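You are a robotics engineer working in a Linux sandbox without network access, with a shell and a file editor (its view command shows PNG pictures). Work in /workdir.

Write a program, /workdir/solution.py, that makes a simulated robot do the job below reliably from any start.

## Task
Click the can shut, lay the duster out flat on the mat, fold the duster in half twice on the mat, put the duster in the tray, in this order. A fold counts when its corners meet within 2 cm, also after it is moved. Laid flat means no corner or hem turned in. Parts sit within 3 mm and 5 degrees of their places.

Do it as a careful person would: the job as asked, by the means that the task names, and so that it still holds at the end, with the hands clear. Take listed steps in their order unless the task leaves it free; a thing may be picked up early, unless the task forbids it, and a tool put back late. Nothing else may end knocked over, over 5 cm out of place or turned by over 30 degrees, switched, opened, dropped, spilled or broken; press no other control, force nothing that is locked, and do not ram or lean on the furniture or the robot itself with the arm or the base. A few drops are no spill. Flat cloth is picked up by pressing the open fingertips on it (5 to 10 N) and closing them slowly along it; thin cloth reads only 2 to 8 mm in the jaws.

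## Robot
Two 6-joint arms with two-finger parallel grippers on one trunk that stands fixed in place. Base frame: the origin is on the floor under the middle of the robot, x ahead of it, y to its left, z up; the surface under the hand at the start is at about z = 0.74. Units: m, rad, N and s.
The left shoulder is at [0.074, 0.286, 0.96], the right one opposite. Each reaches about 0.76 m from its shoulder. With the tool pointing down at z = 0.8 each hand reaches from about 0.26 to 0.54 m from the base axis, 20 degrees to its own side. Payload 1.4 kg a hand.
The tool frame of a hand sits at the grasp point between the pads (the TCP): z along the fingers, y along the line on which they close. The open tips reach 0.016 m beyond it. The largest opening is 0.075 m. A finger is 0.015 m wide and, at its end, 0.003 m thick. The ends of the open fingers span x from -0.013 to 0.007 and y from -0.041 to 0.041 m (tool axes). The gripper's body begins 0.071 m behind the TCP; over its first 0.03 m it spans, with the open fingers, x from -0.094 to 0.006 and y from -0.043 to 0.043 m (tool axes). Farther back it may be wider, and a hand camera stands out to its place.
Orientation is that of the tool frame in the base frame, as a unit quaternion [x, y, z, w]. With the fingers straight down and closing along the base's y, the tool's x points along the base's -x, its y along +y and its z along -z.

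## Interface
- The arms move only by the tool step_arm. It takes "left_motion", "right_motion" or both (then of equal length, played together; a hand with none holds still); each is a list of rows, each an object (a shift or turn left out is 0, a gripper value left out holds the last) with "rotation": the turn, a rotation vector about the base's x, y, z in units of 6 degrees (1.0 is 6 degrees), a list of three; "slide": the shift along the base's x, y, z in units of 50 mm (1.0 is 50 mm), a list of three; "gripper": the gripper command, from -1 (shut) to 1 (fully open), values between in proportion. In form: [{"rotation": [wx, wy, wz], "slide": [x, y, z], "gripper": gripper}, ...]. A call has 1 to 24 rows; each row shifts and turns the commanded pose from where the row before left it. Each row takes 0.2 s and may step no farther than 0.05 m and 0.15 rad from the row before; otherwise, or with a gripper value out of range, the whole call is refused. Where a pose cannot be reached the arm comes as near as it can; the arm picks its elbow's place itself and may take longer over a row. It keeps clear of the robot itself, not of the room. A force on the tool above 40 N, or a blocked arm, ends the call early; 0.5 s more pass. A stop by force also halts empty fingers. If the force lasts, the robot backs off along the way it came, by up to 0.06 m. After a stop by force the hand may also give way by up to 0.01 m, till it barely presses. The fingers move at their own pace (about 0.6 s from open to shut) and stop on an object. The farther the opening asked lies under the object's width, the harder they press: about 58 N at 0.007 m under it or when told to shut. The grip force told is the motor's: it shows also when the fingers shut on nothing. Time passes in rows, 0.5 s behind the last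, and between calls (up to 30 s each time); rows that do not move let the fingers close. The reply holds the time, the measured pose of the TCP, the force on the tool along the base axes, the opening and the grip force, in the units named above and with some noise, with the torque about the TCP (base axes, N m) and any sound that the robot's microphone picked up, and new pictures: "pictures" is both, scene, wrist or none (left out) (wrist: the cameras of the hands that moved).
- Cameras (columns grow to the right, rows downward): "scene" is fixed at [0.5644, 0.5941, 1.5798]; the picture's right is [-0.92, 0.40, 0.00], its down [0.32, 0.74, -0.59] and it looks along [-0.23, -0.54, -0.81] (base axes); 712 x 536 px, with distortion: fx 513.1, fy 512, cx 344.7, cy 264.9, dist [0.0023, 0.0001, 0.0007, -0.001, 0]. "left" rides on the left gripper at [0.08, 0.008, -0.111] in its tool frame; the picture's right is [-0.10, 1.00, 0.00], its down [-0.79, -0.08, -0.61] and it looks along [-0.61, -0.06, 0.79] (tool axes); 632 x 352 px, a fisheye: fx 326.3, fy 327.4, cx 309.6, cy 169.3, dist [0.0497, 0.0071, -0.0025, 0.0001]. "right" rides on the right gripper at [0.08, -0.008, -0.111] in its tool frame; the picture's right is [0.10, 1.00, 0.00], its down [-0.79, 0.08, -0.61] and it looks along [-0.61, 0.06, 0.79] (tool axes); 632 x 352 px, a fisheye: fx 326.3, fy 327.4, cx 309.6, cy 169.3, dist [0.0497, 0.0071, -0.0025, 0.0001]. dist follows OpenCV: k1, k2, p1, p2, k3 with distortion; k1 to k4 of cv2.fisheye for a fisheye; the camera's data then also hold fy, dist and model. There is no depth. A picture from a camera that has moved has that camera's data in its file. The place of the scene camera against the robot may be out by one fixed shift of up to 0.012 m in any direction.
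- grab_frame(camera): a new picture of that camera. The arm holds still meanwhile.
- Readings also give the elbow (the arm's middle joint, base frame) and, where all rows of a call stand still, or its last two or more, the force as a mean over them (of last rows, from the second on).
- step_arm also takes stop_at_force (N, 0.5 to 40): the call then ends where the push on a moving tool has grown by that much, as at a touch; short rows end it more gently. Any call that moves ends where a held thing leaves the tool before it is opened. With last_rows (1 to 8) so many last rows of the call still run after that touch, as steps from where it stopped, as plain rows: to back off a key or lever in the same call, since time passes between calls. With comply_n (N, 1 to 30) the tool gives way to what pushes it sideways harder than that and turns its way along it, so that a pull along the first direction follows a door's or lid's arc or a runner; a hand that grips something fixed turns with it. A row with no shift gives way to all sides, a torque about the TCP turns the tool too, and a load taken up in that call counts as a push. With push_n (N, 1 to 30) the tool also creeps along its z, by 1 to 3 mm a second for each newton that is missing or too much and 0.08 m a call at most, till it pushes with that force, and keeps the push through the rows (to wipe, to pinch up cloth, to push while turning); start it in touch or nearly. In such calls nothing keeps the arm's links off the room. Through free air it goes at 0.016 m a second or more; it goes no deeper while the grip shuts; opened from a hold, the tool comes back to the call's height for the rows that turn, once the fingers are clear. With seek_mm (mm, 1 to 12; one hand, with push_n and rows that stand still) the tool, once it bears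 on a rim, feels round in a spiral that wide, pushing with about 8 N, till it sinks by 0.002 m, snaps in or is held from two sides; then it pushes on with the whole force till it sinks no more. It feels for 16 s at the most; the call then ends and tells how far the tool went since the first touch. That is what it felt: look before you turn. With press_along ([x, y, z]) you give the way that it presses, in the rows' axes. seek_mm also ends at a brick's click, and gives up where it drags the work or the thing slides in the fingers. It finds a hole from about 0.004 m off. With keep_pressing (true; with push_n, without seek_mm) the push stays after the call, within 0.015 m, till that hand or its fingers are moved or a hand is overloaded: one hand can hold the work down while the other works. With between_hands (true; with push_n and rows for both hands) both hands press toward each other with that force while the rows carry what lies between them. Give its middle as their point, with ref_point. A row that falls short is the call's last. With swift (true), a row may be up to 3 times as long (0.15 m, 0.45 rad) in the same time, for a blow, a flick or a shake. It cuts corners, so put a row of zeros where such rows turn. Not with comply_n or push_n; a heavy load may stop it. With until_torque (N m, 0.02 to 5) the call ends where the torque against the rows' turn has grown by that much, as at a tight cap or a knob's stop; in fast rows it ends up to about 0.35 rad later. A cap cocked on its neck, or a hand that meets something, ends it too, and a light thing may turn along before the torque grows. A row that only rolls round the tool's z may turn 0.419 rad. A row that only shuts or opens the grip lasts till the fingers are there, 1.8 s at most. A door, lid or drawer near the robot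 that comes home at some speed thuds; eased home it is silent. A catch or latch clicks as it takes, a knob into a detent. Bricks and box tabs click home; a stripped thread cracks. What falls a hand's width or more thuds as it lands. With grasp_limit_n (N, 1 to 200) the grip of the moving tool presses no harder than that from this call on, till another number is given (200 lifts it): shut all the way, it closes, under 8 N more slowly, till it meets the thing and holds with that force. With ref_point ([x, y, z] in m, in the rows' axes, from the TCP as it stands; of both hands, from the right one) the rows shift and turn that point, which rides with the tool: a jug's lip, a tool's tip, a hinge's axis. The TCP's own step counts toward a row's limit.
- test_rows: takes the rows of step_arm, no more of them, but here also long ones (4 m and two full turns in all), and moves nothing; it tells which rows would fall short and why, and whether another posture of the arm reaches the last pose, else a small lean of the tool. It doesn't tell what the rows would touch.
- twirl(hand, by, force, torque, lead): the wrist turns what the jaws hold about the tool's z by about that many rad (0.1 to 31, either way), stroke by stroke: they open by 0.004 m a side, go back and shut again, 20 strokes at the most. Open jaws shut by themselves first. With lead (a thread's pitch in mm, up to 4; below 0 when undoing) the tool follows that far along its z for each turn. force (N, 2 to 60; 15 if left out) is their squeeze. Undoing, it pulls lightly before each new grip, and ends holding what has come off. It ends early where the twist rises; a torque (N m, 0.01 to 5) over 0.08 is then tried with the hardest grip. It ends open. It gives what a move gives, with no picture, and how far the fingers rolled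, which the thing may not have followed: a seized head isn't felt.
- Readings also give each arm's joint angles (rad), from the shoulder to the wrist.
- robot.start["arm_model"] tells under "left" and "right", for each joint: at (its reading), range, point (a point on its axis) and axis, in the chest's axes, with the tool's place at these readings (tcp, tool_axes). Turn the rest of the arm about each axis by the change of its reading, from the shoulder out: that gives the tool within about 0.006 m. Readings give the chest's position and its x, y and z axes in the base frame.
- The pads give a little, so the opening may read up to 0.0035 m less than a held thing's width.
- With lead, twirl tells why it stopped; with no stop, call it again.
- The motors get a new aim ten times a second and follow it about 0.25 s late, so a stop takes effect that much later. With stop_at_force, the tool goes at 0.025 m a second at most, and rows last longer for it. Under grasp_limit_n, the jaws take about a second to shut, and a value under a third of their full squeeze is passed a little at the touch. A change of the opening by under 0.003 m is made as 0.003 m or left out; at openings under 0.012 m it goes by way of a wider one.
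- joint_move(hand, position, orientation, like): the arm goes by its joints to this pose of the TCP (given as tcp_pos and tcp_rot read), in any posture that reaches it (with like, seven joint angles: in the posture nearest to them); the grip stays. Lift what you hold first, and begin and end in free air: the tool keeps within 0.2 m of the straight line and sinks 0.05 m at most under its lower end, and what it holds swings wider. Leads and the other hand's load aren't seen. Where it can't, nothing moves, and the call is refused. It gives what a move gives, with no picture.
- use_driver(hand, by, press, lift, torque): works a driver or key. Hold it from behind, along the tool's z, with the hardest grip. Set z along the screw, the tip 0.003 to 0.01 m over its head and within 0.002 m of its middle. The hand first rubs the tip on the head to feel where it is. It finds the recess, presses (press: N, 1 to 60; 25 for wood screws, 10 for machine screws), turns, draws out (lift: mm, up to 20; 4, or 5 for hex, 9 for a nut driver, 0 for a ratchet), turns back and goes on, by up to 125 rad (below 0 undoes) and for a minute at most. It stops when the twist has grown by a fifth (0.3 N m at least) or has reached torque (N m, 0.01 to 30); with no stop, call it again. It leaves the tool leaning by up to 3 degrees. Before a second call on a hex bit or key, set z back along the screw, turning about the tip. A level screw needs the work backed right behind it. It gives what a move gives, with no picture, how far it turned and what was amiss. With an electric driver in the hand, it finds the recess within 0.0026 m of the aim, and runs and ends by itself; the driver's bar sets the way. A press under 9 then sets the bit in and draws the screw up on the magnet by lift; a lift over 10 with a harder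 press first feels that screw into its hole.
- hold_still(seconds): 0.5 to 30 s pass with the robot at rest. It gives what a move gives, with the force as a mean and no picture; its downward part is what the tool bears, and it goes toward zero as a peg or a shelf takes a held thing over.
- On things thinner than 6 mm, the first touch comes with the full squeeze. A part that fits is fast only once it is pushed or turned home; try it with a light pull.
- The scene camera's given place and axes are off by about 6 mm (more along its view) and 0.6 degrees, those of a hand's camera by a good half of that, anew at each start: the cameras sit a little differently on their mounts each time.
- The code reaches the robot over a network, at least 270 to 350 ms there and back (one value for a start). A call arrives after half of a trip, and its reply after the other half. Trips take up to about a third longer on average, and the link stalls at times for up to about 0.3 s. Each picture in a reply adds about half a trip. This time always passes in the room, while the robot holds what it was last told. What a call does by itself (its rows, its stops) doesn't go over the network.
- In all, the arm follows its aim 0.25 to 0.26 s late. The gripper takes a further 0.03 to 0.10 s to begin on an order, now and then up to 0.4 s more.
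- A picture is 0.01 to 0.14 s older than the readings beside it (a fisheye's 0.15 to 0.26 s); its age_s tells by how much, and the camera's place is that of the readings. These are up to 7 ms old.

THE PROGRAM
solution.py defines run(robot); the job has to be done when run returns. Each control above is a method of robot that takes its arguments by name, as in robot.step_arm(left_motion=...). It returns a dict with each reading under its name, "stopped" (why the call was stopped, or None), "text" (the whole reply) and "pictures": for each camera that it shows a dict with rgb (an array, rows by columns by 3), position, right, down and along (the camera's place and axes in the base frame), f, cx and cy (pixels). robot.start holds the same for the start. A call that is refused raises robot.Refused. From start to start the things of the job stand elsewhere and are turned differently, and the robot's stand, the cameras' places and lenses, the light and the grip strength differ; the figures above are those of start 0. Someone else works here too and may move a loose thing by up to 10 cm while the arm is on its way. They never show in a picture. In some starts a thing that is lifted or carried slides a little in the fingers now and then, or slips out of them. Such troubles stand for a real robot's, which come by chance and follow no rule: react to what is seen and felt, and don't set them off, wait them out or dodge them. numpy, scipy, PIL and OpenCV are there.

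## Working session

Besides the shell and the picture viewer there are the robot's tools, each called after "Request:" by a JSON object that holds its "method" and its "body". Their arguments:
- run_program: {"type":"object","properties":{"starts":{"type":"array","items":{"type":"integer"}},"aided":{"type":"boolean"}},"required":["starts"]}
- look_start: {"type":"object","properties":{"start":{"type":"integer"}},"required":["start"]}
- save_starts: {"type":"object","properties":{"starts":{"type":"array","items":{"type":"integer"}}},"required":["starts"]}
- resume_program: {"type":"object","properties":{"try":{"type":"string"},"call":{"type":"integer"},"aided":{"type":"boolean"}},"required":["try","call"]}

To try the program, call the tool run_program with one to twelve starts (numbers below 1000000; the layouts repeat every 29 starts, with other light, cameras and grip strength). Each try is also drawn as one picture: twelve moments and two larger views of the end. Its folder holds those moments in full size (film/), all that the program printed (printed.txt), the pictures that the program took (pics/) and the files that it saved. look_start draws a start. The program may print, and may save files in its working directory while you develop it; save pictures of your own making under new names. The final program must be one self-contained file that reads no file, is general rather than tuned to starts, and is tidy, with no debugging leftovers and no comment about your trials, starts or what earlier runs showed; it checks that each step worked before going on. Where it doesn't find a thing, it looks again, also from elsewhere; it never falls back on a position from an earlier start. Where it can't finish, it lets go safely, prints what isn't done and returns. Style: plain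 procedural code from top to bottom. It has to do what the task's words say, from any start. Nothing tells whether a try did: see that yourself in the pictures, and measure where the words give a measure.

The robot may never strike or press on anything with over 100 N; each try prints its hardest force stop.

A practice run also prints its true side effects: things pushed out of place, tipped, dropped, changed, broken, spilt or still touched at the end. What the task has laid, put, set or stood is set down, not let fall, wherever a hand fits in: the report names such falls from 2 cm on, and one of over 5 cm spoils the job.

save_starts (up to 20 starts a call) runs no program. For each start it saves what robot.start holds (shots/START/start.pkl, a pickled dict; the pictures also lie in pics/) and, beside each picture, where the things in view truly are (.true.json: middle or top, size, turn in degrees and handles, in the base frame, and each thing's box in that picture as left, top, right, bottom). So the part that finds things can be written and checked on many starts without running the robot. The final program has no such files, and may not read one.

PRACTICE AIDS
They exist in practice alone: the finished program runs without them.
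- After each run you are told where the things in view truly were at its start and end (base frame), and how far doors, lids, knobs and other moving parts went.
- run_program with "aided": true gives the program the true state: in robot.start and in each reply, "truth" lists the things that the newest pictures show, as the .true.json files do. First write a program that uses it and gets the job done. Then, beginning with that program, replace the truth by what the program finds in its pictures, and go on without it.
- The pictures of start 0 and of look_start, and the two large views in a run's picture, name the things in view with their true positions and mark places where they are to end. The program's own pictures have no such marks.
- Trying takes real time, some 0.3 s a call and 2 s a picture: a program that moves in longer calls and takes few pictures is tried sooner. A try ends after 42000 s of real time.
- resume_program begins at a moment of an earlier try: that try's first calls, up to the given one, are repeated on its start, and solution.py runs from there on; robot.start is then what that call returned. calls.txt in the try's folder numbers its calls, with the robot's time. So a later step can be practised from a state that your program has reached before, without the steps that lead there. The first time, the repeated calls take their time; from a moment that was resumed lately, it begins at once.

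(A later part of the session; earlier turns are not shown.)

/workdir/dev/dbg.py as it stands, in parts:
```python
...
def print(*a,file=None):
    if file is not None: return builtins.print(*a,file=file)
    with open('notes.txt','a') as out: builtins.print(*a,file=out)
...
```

Request:
{"method": "run_program", "body": {"starts": [2,3,4,6,7,8,10,12,13,15,19,24], "aided": true}}

```text
start 2: the program ran to its end; ended at 1128 s after 524 calls; force stops 0; side effects: none; picture: runs/100_start2/film.png
truly, at the start (base frame, m): wax can middle [0.376, -0.19, 0.759], turned -23.0 degrees; wax can lid middle [0.358, -0.295, 0.746], turned -132.0 degrees; duster middle [0.562, -0.27, 0.761], its own corners [[0.489, -0.238, 0.741], [0.491, -0.329, 0.752], [0.577, -0.222, 0.746], [0.613, -0.17, 0.754]], 20% lying open; mat top [0.46, 0.055, 0.74], turned -90.0 degrees; tray top [0.484, 0.249, 0.744], turned -122.0 degrees; crayon middle [0.371, -0.411, 0.748], turned -20.0 degrees; tray middle [0.484, 0.249, 0.755], turned -122.0 degrees
truly, at the end (base frame, m): wax can middle [0.377, -0.192, 0.759], turned -22.0 degrees; wax can lid middle [0.377, -0.192, 0.777], turned -136.0 degrees; duster middle [0.383, 0.014, 0.748], its own corners [[0.347, -0.079, 0.76], [0.373, -0.079, 0.744], [0.285, 0.074, 0.741], [0.339, -0.089, 0.752]], 33% lying open; mat top [0.46, 0.055, 0.74], turned -90.0 degrees; tray top [0.493, 0.372, 0.744], turned -90.0 degrees; crayon middle [0.371, -0.411, 0.748], turned -20.0 degrees; tray middle [0.493, 0.372, 0.755], turned -90.0 degrees; blue shorts middle [0.475, -0.675, 0.766], its own corners (two of the hem, then the upper outer ends) [[0.503, -0.598, 0.741], [0.511, -0.775, 0.741], [0.47, -0.664, 0.761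], [0.5, -0.655, 0.768]], the middle of its top edge [0.515, -0.604, 0.765], 21% lying open

start 3: the program ran to its end; ended at 1405 s after 591 calls; force stops 0; side effects: none; picture: runs/100_start3/film.png
truly, at the start (base frame, m): wax can middle [0.362, -0.187, 0.759], turned 17.0 degrees; wax can lid middle [0.356, -0.28, 0.746], turned -136.0 degrees; duster middle [0.559, -0.236, 0.758], its own corners [[0.5, -0.213, 0.741], [0.478, -0.297, 0.766], [0.6, -0.203, 0.744], [0.575, -0.129, 0.743]], 25% lying open; mat top [0.46, 0.005, 0.74], turned -90.0 degrees; tray top [0.404, 0.27, 0.744], turned -84.0 degrees; crayon middle [0.371, -0.461, 0.748], turned -20.0 degrees; tray middle [0.404, 0.27, 0.755], turned -84.0 degrees
truly, at the end (base frame, m): wax can middle [0.366, -0.215, 0.759], turned 17.0 degrees; wax can lid middle [0.366, -0.215, 0.777], turned -119.0 degrees; duster middle [0.396, 0.28, 0.751], its own corners [[0.343, 0.206, 0.747], [0.351, 0.192, 0.749], [0.354, 0.186, 0.755], [0.336, 0.205, 0.745]], 27% lying open; mat top [0.46, 0.005, 0.74], turned -90.0 degrees; tray top [0.399, 0.265, 0.744], turned -84.0 degrees; crayon middle [0.371, -0.461, 0.748], turned -20.0 degrees; tray middle [0.399, 0.265, 0.755], turned -84.0 degrees

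start 4: the program ran to its end; ended at 691 s after 311 calls; force stops 0; side effects: none; picture: runs/100_start4/film.png
truly, at the start (base frame, m): wax can middle [0.335, -0.138, 0.759], turned -87.0 degrees; wax can lid middle [0.342, -0.252, 0.746], turned -8.0 degrees; duster middle [0.542, -0.19, 0.76], its own corners [[0.501, -0.168, 0.741], [0.453, -0.24, 0.752], [0.593, -0.145, 0.752], [0.567, -0.084, 0.741]], 21% lying open; mat top [0.46, 0.105, 0.74], turned -90.0 degrees; tray top [0.498, 0.383, 0.744], turned -80.0 degrees; crayon middle [0.371, -0.361, 0.748], turned -20.0 degrees; blue shorts middle [0.475, -0.625, 0.766], its own corners (two of the hem, then the upper outer ends) [[0.503, -0.548, 0.741], [0.511, -0.725, 0.741], [0.47, -0.614, 0.761], [0.5, -0.605, 0.768]], the middle of its top edge [0.515, -0.554, 0.765], 21% lying open; tray middle [0.498, 0.383, 0.755], turned -80.0 degrees
truly, at the end (base frame, m): wax can middle [0.337, -0.141, 0.759], turned -82.0 degrees; wax can lid middle [0.337, -0.141, 0.777], turned 28.0 degrees; duster middle [0.492, 0.401, 0.751], its own corners [[0.457, 0.312, 0.754], [0.461, 0.312, 0.748], [0.455, 0.312, 0.745], [0.456, 0.314, 0.76]], 24% lying open; mat top [0.46, 0.105, 0.74], turned -90.0 degrees; tray top [0.497, 0.39, 0.744], turned -79.0 degrees; crayon middle [0.371, -0.361, 0.748], turned -20.0 degrees; tray middle [0.497, 0.39, 0.755], turned -79.0 degrees; blue shorts middle [0.475, -0.625, 0.766], its own corners (two of the hem, then the upper outer ends) [[0.503, -0.548, 0.741], [0.511, -0.725, 0.741], [0.47, -0.614, 0.761], [0.5, -0.605, 0.768]], the middle of its top edge [0.515, -0.554, 0.765], 21% lying open

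start 6: the program ran to its end; ended at 1249 s after 543 calls; force stops 0; side effects: none; picture: runs/100_start6/film.png
truly, at the start (base frame, m): wax can middle [0.288, -0.099, 0.759], turned 99.0 degrees; wax can lid middle [0.339, -0.221, 0.746], turned 3.0 degrees; duster middle [0.506, -0.135, 0.758], its own corners [[0.462, -0.106, 0.741], [0.407, -0.159, 0.755], [0.55, -0.11, 0.746], [0.535, -0.039, 0.743]], 23% lying open; mat top [0.41, 0.155, 0.74], turned -90.0 degrees; tray top [0.474, 0.404, 0.744], turned -83.0 degrees; crayon middle [0.321, -0.311, 0.748], turned -20.0 degrees; tray middle [0.474, 0.404, 0.755], turned -83.0 degrees
truly, at the end (base frame, m): wax can middle [0.287, -0.1, 0.759], turned 99.0 degrees; wax can lid middle [0.287, -0.1, 0.777], turned 26.0 degrees; duster middle [0.465, 0.397, 0.749], its own corners [[0.417, 0.314, 0.752], [0.407, 0.32, 0.745], [0.408, 0.318, 0.749], [0.418, 0.307, 0.75]], 26% lying open; mat top [0.41, 0.155, 0.74], turned -90.0 degrees; tray top [0.477, 0.399, 0.744], turned -82.0 degrees; crayon middle [0.321, -0.311, 0.748], turned -20.0 degrees; tray middle [0.477, 0.399, 0.755], turned -82.0 degrees; blue shorts middle [0.425, -0.575, 0.766], its own corners (two of the hem, then the upper outer ends) [[0.453, -0.498, 0.741], [0.461, -0.675, 0.741], [0.42, -0.564, 0.761], [0.45, -0.555, 0.768]], the middle of its top edge [0.465, -0.504, 0.765], 21% lying open

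start 7: the program ran to its end; ended at 603 s after 277 calls; force stops 0; side effects: none; picture: runs/100_start7/film.png
truly, at the start (base frame, m): wax can middle [0.273, -0.023, 0.759], turned -54.0 degrees; wax can lid middle [0.28, -0.162, 0.746], turned -143.0 degrees; duster middle [0.476, 0.008, 0.759], its own corners [[0.417, 0.015, 0.741], [0.408, -0.077, 0.75], [0.525, 0.047, 0.741], [0.432, 0.1, 0.742]], 26% lying open; mat top [0.36, 0.205, 0.74], turned -90.0 degrees; tray top [0.446, 0.475, 0.744], turned -106.0 degrees; crayon middle [0.271, -0.261, 0.748], turned -20.0 degrees; tray middle [0.446, 0.475, 0.755], turned -106.0 degrees
truly, at the end (base frame, m): wax can middle [0.275, -0.021, 0.759], turned -54.0 degrees; wax can lid middle [0.275, -0.021, 0.777], turned -119.0 degrees; duster middle [0.46, 0.476, 0.75], its own corners [[0.403, 0.402, 0.752], [0.405, 0.406, 0.747], [0.387, 0.4, 0.746], [0.393, 0.403, 0.751]], 26% lying open; mat top [0.36, 0.205, 0.74], turned -90.0 degrees; tray top [0.448, 0.477, 0.744], turned -107.0 degrees; crayon middle [0.271, -0.261, 0.748], turned -20.0 degrees; blue shorts middle [0.375, -0.525, 0.766], its own corners (two of the hem, then the upper outer ends) [[0.403, -0.448, 0.741], [0.411, -0.625, 0.741], [0.37, -0.514, 0.761], [0.4, -0.505, 0.768]], the middle of its top edge [0.415, -0.454, 0.765], 21% lying open; tray middle [0.448, 0.477, 0.755], turned -107.0 degrees

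start 8: the program ran to its end; ended at 1188 s after 541 calls; force stops 0; side effects: none; picture: runs/100_start8/film.png
truly, at the start (base frame, m): wax can middle [0.249, -0.092, 0.759], turned 94.0 degrees; wax can lid middle [0.342, -0.175, 0.746], turned -155.0 degrees; duster middle [0.476, -0.07, 0.758], its own corners [[0.427, -0.064, 0.741], [0.396, -0.138, 0.756], [0.512, -0.035, 0.741], [0.474, 0.038, 0.743]], 24% lying open; mat top [0.41, 0.155, 0.74], turned -90.0 degrees; tray top [0.421, 0.405, 0.744], turned -70.0 degrees; crayon middle [0.321, -0.311, 0.748], turned -20.0 degrees; tray middle [0.421, 0.405, 0.755], turned -70.0 degrees
truly, at the end (base frame, m): wax can middle [0.249, -0.093, 0.759], turned 94.0 degrees; wax can lid middle [0.249, -0.093, 0.777], turned -148.0 degrees; duster middle [0.429, 0.394, 0.751], its own corners [[0.402, 0.299, 0.745], [0.413, 0.299, 0.753], [0.42, 0.297, 0.754], [0.416, 0.305, 0.748]], 25% lying open; mat top [0.41, 0.155, 0.74], turned -90.0 degrees; tray top [0.428, 0.408, 0.744], turned -70.0 degrees; crayon middle [0.321, -0.311, 0.748], turned -20.0 degrees; tray middle [0.428, 0.408, 0.755], turned -70.0 degrees; blue shorts middle [0.425, -0.575, 0.766], its own corners (two of the hem, then the upper outer ends) [[0.453, -0.498, 0.741], [0.461, -0.675, 0.741], [0.42, -0.564, 0.761], [0.45, -0.555, 0.768]], the middle of its top edge [0.465, -0.504, 0.765], 21% lying open

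start 10: the program ran to its end; ended at 530 s after 249 calls; force stops 0; side effects: none; picture: runs/100_start10/film.png
truly, at the start (base frame, m): wax can middle [0.336, -0.135, 0.759], turned 102.0 degrees; wax can lid middle [0.3, -0.307, 0.746], turned -125.0 degrees; duster middle [0.487, -0.166, 0.758], its own corners [[0.424, -0.162, 0.741], [0.414, -0.243, 0.75], [0.514, -0.113, 0.742], [0.447, -0.08, 0.741]], 25% lying open; mat top [0.41, 0.055, 0.74], turned -90.0 degrees; tray top [0.367, 0.28, 0.744], turned -93.0 degrees; crayon middle [0.322, -0.411, 0.748], turned -20.0 degrees; tray middle [0.367, 0.28, 0.755], turned -93.0 degrees
truly, at the end (base frame, m): wax can middle [0.338, -0.166, 0.759], turned 103.0 degrees; wax can lid middle [0.338, -0.166, 0.777], turned -91.0 degrees; duster middle [0.362, 0.281, 0.75], its own corners [[0.299, 0.209, 0.753], [0.292, 0.22, 0.748], [0.285, 0.217, 0.746], [0.296, 0.21, 0.756]], 25% lying open; mat top [0.41, 0.055, 0.74], turned -90.0 degrees; tray top [0.369, 0.282, 0.744], turned -93.0 degrees; crayon middle [0.322, -0.411, 0.748], turned -20.0 degrees; tray middle [0.369, 0.282, 0.755], turned -93.0 degrees; blue shorts middle [0.425, -0.675, 0.766], its own corners (two of the hem, then the upper outer ends) [[0.453, -0.598, 0.741], [0.461, -0.775, 0.741], [0.421, -0.664, 0.761], [0.45, -0.654, 0.768]], the middle of its top edge [0.466, -0.603, 0.765], 21% lying open

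start 12: the program ran to its end; ended at 1120 s after 499 calls; force stops 0; side effects: none; picture: runs/100_start12/film.png
truly, at the start (base frame, m): wax can middle [0.394, -0.357, 0.759], turned -124.0 degrees; wax can lid middle [0.324, -0.249, 0.746], turned -170.0 degrees; duster middle [0.512, -0.221, 0.758], its own corners [[0.452, -0.207, 0.741], [0.44, -0.294, 0.755], [0.557, -0.185, 0.743], [0.491, -0.111, 0.744]], 25% lying open; mat top [0.46, 0.005, 0.74], turned -90.0 degrees; tray top [0.453, 0.266, 0.744], turned -116.0 degrees; crayon middle [0.371, -0.461, 0.748], turned -20.0 degrees; tray middle [0.453, 0.266, 0.755], turned -116.0 degrees
truly, at the end (base frame, m): wax can middle [0.393, -0.357, 0.759], turned -124.0 degrees; wax can lid middle [0.393, -0.357, 0.777], turned 170.0 degrees; duster middle [0.419, -0.013, 0.743], its own corners [[0.281, 0.139, 0.741], [0.277, -0.129, 0.742], [0.55, -0.171, 0.741], [0.543, 0.109, 0.741]], 94% lying open; mat top [0.46, 0.005, 0.74], turned -90.0 degrees; tray top [0.458, 0.322, 0.744], turned -90.0 degrees; crayon middle [0.371, -0.461, 0.748], turned -20.0 degrees; tray middle [0.458, 0.322, 0.755], turned -90.0 degrees

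start 13: the program ran to its end; ended at 1129 s after 508 calls; force stops 0; side effects: none; picture: runs/100_start13/film.png
truly, at the start (base frame, m): wax can middle [0.354, -0.148, 0.759], turned -106.0 degrees; wax can lid middle [0.325, -0.293, 0.746], turned -52.0 degrees; duster middle [0.471, -0.238, 0.759], its own corners [[0.422, -0.215, 0.741], [0.381, -0.291, 0.749], [0.518, -0.222, 0.741], [0.518, -0.137, 0.743]], 24% lying open; mat top [0.41, 0.055, 0.74], turned -90.0 degrees; tray top [0.463, 0.308, 0.744], turned -73.0 degrees; crayon middle [0.321, -0.411, 0.748], turned -20.0 degrees; tray middle [0.463, 0.308, 0.755], turned -73.0 degrees
truly, at the end (base frame, m): wax can middle [0.356, -0.165, 0.759], turned -105.0 degrees; wax can lid middle [0.356, -0.165, 0.777], turned -41.0 degrees; duster middle [0.315, 0.063, 0.749], its own corners [[0.26, 0.196, 0.771], [0.251, -0.047, 0.745], [0.264, -0.07, 0.78], [0.267, 0.183, 0.76]], 40% lying open; mat top [0.41, 0.055, 0.74], turned -90.0 degrees; tray top [0.468, 0.371, 0.744], turned -90.0 degrees; crayon middle [0.321, -0.411, 0.748], turned -20.0 degrees; tray middle [0.468, 0.371, 0.755], turned -90.0 degrees; blue shorts middle [0.425, -0.675, 0.766], its own corners (two of the hem, then the upper outer ends) [[0.453, -0.598, 0.741], [0.461, -0.775, 0.741], [0.42, -0.664, 0.761], [0.45, -0.655, 0.768]], the middle of its top edge [0.465, -0.604, 0.765], 21% lying open

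start 15: the program ran to its end; ended at 643 s after 300 calls; force stops 0; side effects: none; picture: runs/100_start15/film.png
truly, at the start (base frame, m): wax can middle [0.212, -0.103, 0.759], turned 34.0 degrees; wax can lid middle [0.344, -0.216, 0.746], turned -109.0 degrees; duster middle [0.517, -0.18, 0.759], its own corners [[0.463, -0.181, 0.741], [0.438, -0.257, 0.751], [0.563, -0.149, 0.741], [0.533, -0.083, 0.746]], 25% lying open; mat top [0.41, 0.105, 0.74], turned -90.0 degrees; tray top [0.363, 0.381, 0.744], turned -71.0 degrees; crayon middle [0.321, -0.361, 0.748], turned -20.0 degrees; tray middle [0.363, 0.381, 0.755], turned -71.0 degrees
truly, at the end (base frame, m): wax can middle [0.215, -0.117, 0.759], turned 34.0 degrees; wax can lid middle [0.215, -0.117, 0.777], turned -84.0 degrees; duster middle [0.373, 0.382, 0.748], its own corners [[0.373, 0.289, 0.763], [0.362, 0.282, 0.75], [0.359, 0.293, 0.762], [0.364, 0.29, 0.763]], 27% lying open; mat top [0.41, 0.105, 0.74], turned -90.0 degrees; tray top [0.363, 0.39, 0.744], turned -71.0 degrees; crayon middle [0.321, -0.361, 0.748], turned -20.0 degrees; tray middle [0.363, 0.39, 0.755], turned -71.0 degrees; blue shorts middle [0.425, -0.625, 0.766], its own corners (two of the hem, then the upper outer ends) [[0.453, -0.548, 0.741], [0.461, -0.725, 0.741], [0.42, -0.614, 0.761], [0.45, -0.605, 0.768]], the middle of its top edge [0.465, -0.554, 0.765], 21% lying open

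start 19: the program ran to its end; ended at 1110 s after 478 calls; force stops 0; side effects: none; picture: runs/100_start19/film.png
truly, at the start (base frame, m): wax can middle [0.321, -0.241, 0.759], turned -106.0 degrees; wax can lid middle [0.329, -0.331, 0.746], turned -148.0 degrees; duster middle [0.474, -0.296, 0.761], its own corners [[0.412, -0.23, 0.741], [0.376, -0.315, 0.75], [0.533, -0.272, 0.742], [0.533, -0.213, 0.755]], 24% lying open; mat top [0.41, 0.005, 0.74], turned -90.0 degrees; tray top [0.494, 0.267, 0.744], turned -84.0 degrees; crayon middle [0.321, -0.461, 0.748], turned -20.0 degrees; tray middle [0.494, 0.267, 0.755], turned -84.0 degrees
truly, at the end (base frame, m): wax can middle [0.32, -0.241, 0.759], turned -106.0 degrees; wax can lid middle [0.32, -0.241, 0.777], turned -142.0 degrees; duster middle [0.412, 0.018, 0.743], its own corners [[0.271, -0.13, 0.75], [0.262, 0.151, 0.754], [0.547, 0.173, 0.749], [0.556, -0.115, 0.756]], 95% lying open; mat top [0.41, 0.005, 0.74], turned -90.0 degrees; tray top [0.494, 0.32, 0.744], turned -90.0 degrees; crayon middle [0.321, -0.461, 0.748], turned -20.0 degrees; tray middle [0.494, 0.32, 0.755], turned -90.0 degrees; blue shorts middle [0.425, -0.725, 0.766], its own corners (two of the hem, then the upper outer ends) [[0.453, -0.648, 0.741], [0.461, -0.825, 0.741], [0.42, -0.714, 0.761], [0.45, -0.705, 0.768]], the middle of its top edge [0.465, -0.654, 0.765], 21% lying open

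start 24: the program ran to its end; ended at 1132 s after 462 calls; force stops 0; side effects: none; picture: runs/100_start24/film.png
truly, at the start (base frame, m): wax can middle [0.318, -0.021, 0.759], turned -106.0 degrees; wax can lid middle [0.482, -0.193, 0.746], turned -25.0 degrees; duster middle [0.539, -0.009, 0.76], its own corners [[0.496, 0.059, 0.741], [0.443, -0.007, 0.764], [0.589, 0.01, 0.741], [0.602, 0.061, 0.743]], 22% lying open; mat top [0.46, 0.205, 0.74], turned -90.0 degrees; tray top [0.419, 0.401, 0.744], turned -95.0 degrees; blue shorts middle [0.475, -0.525, 0.766], its own corners (two of the hem, then the upper outer ends) [[0.503, -0.448, 0.741], [0.511, -0.625, 0.741], [0.47, -0.514, 0.761], [0.5, -0.505, 0.768]], the middle of its top edge [0.515, -0.454, 0.765], 21% lying open; crayon middle [0.371, -0.261, 0.748], turned -20.0 degrees; tray middle [0.419, 0.401, 0.755], turned -95.0 degrees
truly, at the end (base frame, m): wax can middle [0.317, -0.021, 0.759], turned -106.0 degrees; wax can lid middle [0.317, -0.021, 0.777], turned 12.0 degrees; duster middle [0.385, 0.19, 0.745], its own corners [[0.316, 0.06, 0.752], [0.352, 0.049, 0.763], [0.3, 0.32, 0.747], [0.313, 0.328, 0.741]], 49% lying open; mat top [0.46, 0.205, 0.74], turned -90.0 degrees; tray top [0.421, 0.522, 0.744], turned -90.0 degrees; crayon middle [0.371, -0.261, 0.748], turned -20.0 degrees; tray middle [0.421, 0.522, 0.755], turned -90.0 degrees; blue shorts middle [0.475, -0.525, 0.766], its own corners (two of the hem, then the upper outer ends) [[0.503, -0.448, 0.741], [0.511, -0.625, 0.741], [0.47, -0.514, 0.761], [0.5, -0.505, 0.768]], the middle of its top edge [0.515, -0.454, 0.765], 21% lying open
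```

```bash
cd /workdir/dev; python3 rel.py 100; python3 ed2.py 100 "twice|tray" 9
```

```text
--- 2 
  flat t=944|h-37/12|h0/9|L 18,-7,17 g18|R 8,11,8 g8|st[294,145,299,147]|o2.0|BEHIND|sq[212,145,164,180]|Not done: fold 
--- 3 
  flat t=278|h49/-11|h11/-2|L 16,-2,16 g40 e331|R -5,12,4 g10|
  flat t=707|h11/-0|h3/-0|h0/0|h1/0|
  flat t=1110|h-20/6|h-9/3|L 4,-9,2 g7|R 6,2,7 g12|st[280,146,298,146]|o7.7|sq[145,144,134,155]|twice 17/21 (8,-2,1 9,-11,5 10,-14,13) g11|sq[145,145,133,156]|o5.1|scoop 16/20|rim 26/29|sq[150,145,139,164]|trayl 25/27 (6,0,2 13,-14,3 15,-21,10) g14|home 26/28|The job is done
--- 4 
  flat t=435|h-3/-1|L -3,-13,5 g13|R 6,2,4 g10|st[288,147,307,141]|o6.7|sq[149,148,151,148]|twice 8/16 (6,0,2 -2,0,8 2,-3,16) g4|sq[149,148,151,148]|o4.8|scoop 7/17|rim 6/14|sq[146,152,124,157]|trayl 6/15 (6,-1,2 2,-1,8 2,1,15) g6|home 6/15|The job is done
--- 6 
  flat t=254|h11/-7|L -10,-20,16 g17|R 5,-5,0 g7|st[289,144,314,146]|o8.1|sq[151,156,148,156]|twice 96/96 (6,-7,1 -5,-2,0 70,58,7) g40 e508|twice 97/97 (7,-7,1 -6,-1,0 71,59,4) g40 e950|
  flat t=989|h-23/3|L -3,-6,-6 g15|R -3,7,9 g9|st[285,139,307,142]|o8.1|sq[159,145,154,155]|twice 12/12 (-3,3,3 2,-8,2 2,-2,4) g8|sq[158,145,154,155]|o4.2|scoop 13/13|rim 21/22|sq[154,138,135,151]|trayl 18/18 (2,-2,4 10,-15,4 10,-8,7) g11|home 17/17|The job is done
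--- 7 
  flat t=359|h-2/-1|L 7,-6,0 g12 e4|R 14,5,2 g16|st[279,139,314,147]|o8.3|sq[154,135,172,155]|twice 15/15 (14,3,2 6,0,7 -1,2,6) g6|sq[155,135,172,155]|o4.4|scoop 17/17|rim 19/19|sq[145,161,141,154]|trayl 18/18 (16,10,1 15,6,6 5,4,5) g8|home 18/19|The job is done
--- 8 
  flat t=243|h12/-5|L -18,-17,8 g1|R 11,-13,0 g13|st[290,138,313,126]|o4.6|sq[139,154,143,148]|twice 30/30 (10,-13,0 -13,7,2 7,11,18) g25 e252|twice 32/32 (11,-14,-1 -13,8,-1 7,9,15) g28 e262|
  flat t=921|h-7/-1|L 1,-5,-1 g6|R 14,2,8 g10|st[299,141,291,142]|o8.8|sq[144,138,158,152]|twice 15/15 (15,-3,3 6,-11,8 5,-7,8) g8|sq[144,145,163,152]|o4.4|scoop 16/16|rim 18/20|sq[132,158,135,149]|trayl 17/19 (15,1,3 15,-8,9 11,-5,9) g11|home 18/20|The job is done
--- 10 
  flat t=289|h7/-3|L 3,-7,6 g7|R 5,6,2 g1|st[289,146,302,146]|o6.5|sq[148,149,151,154]|twice 13/13 (5,5,1 4,-8,6 1,-5,7) g4|sq[148,149,151,154]|o4.6|scoop 13/13|rim 16/17|sq[137,161,147,150]|trayl 16/17 (7,4,2 15,-7,7 11,-6,10) g13|home 16/17|The job is done
--- 12 
  flat t=222|h3/-4|L -2,-11,1 g12|R 8,0,0 g10|st[286,145,300,142]|o7.6|sq[149,129,149,154]|
  flat t=553|h20/-5|L 4,-3,0 g40 e526|R 7,4,1 g10|
  flat False t=1108|Not done: lay t
--- 13 
  flat t=386|h-16/3|L 11,-8,-2 g13|R -13,13,14 g11|st[286,140,307,144]|o7.9|sq[144,134,178,154]|
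  flat t=945|h-4/5|L 19,-6,-10 g40 e363|R -32,-3,7 g8|
  flat False t=1116|Not done: lay t
--- 15 
  flat t=396|h-13/5|L -5,-16,0 g15|R 16,11,17 g8|st[294,146,300,134]|o8.7|sq[151,153,149,159]|twice 13/17 (12,1,13 1,8,16 4,7,16) g14|sq[151,153,148,159]|o4.3|scoop 12/19|rim 13/18|sq[148,144,140,145]|trayl 13/17 (12,2,13 4,6,12 1,10,12) g17|home 14/18|The job is done
--- 19 
  flat t=924|h-2/-4|h-5/-1|h-4/-1|h0/0|
  flat False t=1101|Not done: lay t
--- 24 
  flat t=991|Not done: fold 
6:6 8:4 12:8 13:4 13:14 13:17 15:6 15:8 17:11 17:13 18:10 18:12 19:8 26:14 30:25 33:28 96:40 98:40
```

View /workdir/tmp/a.png

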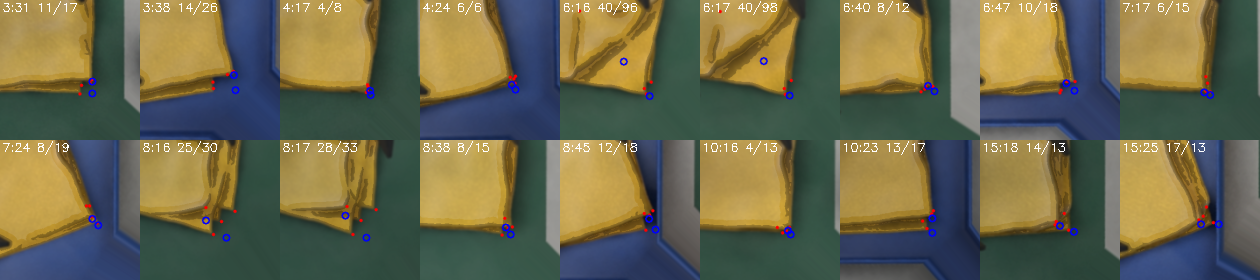

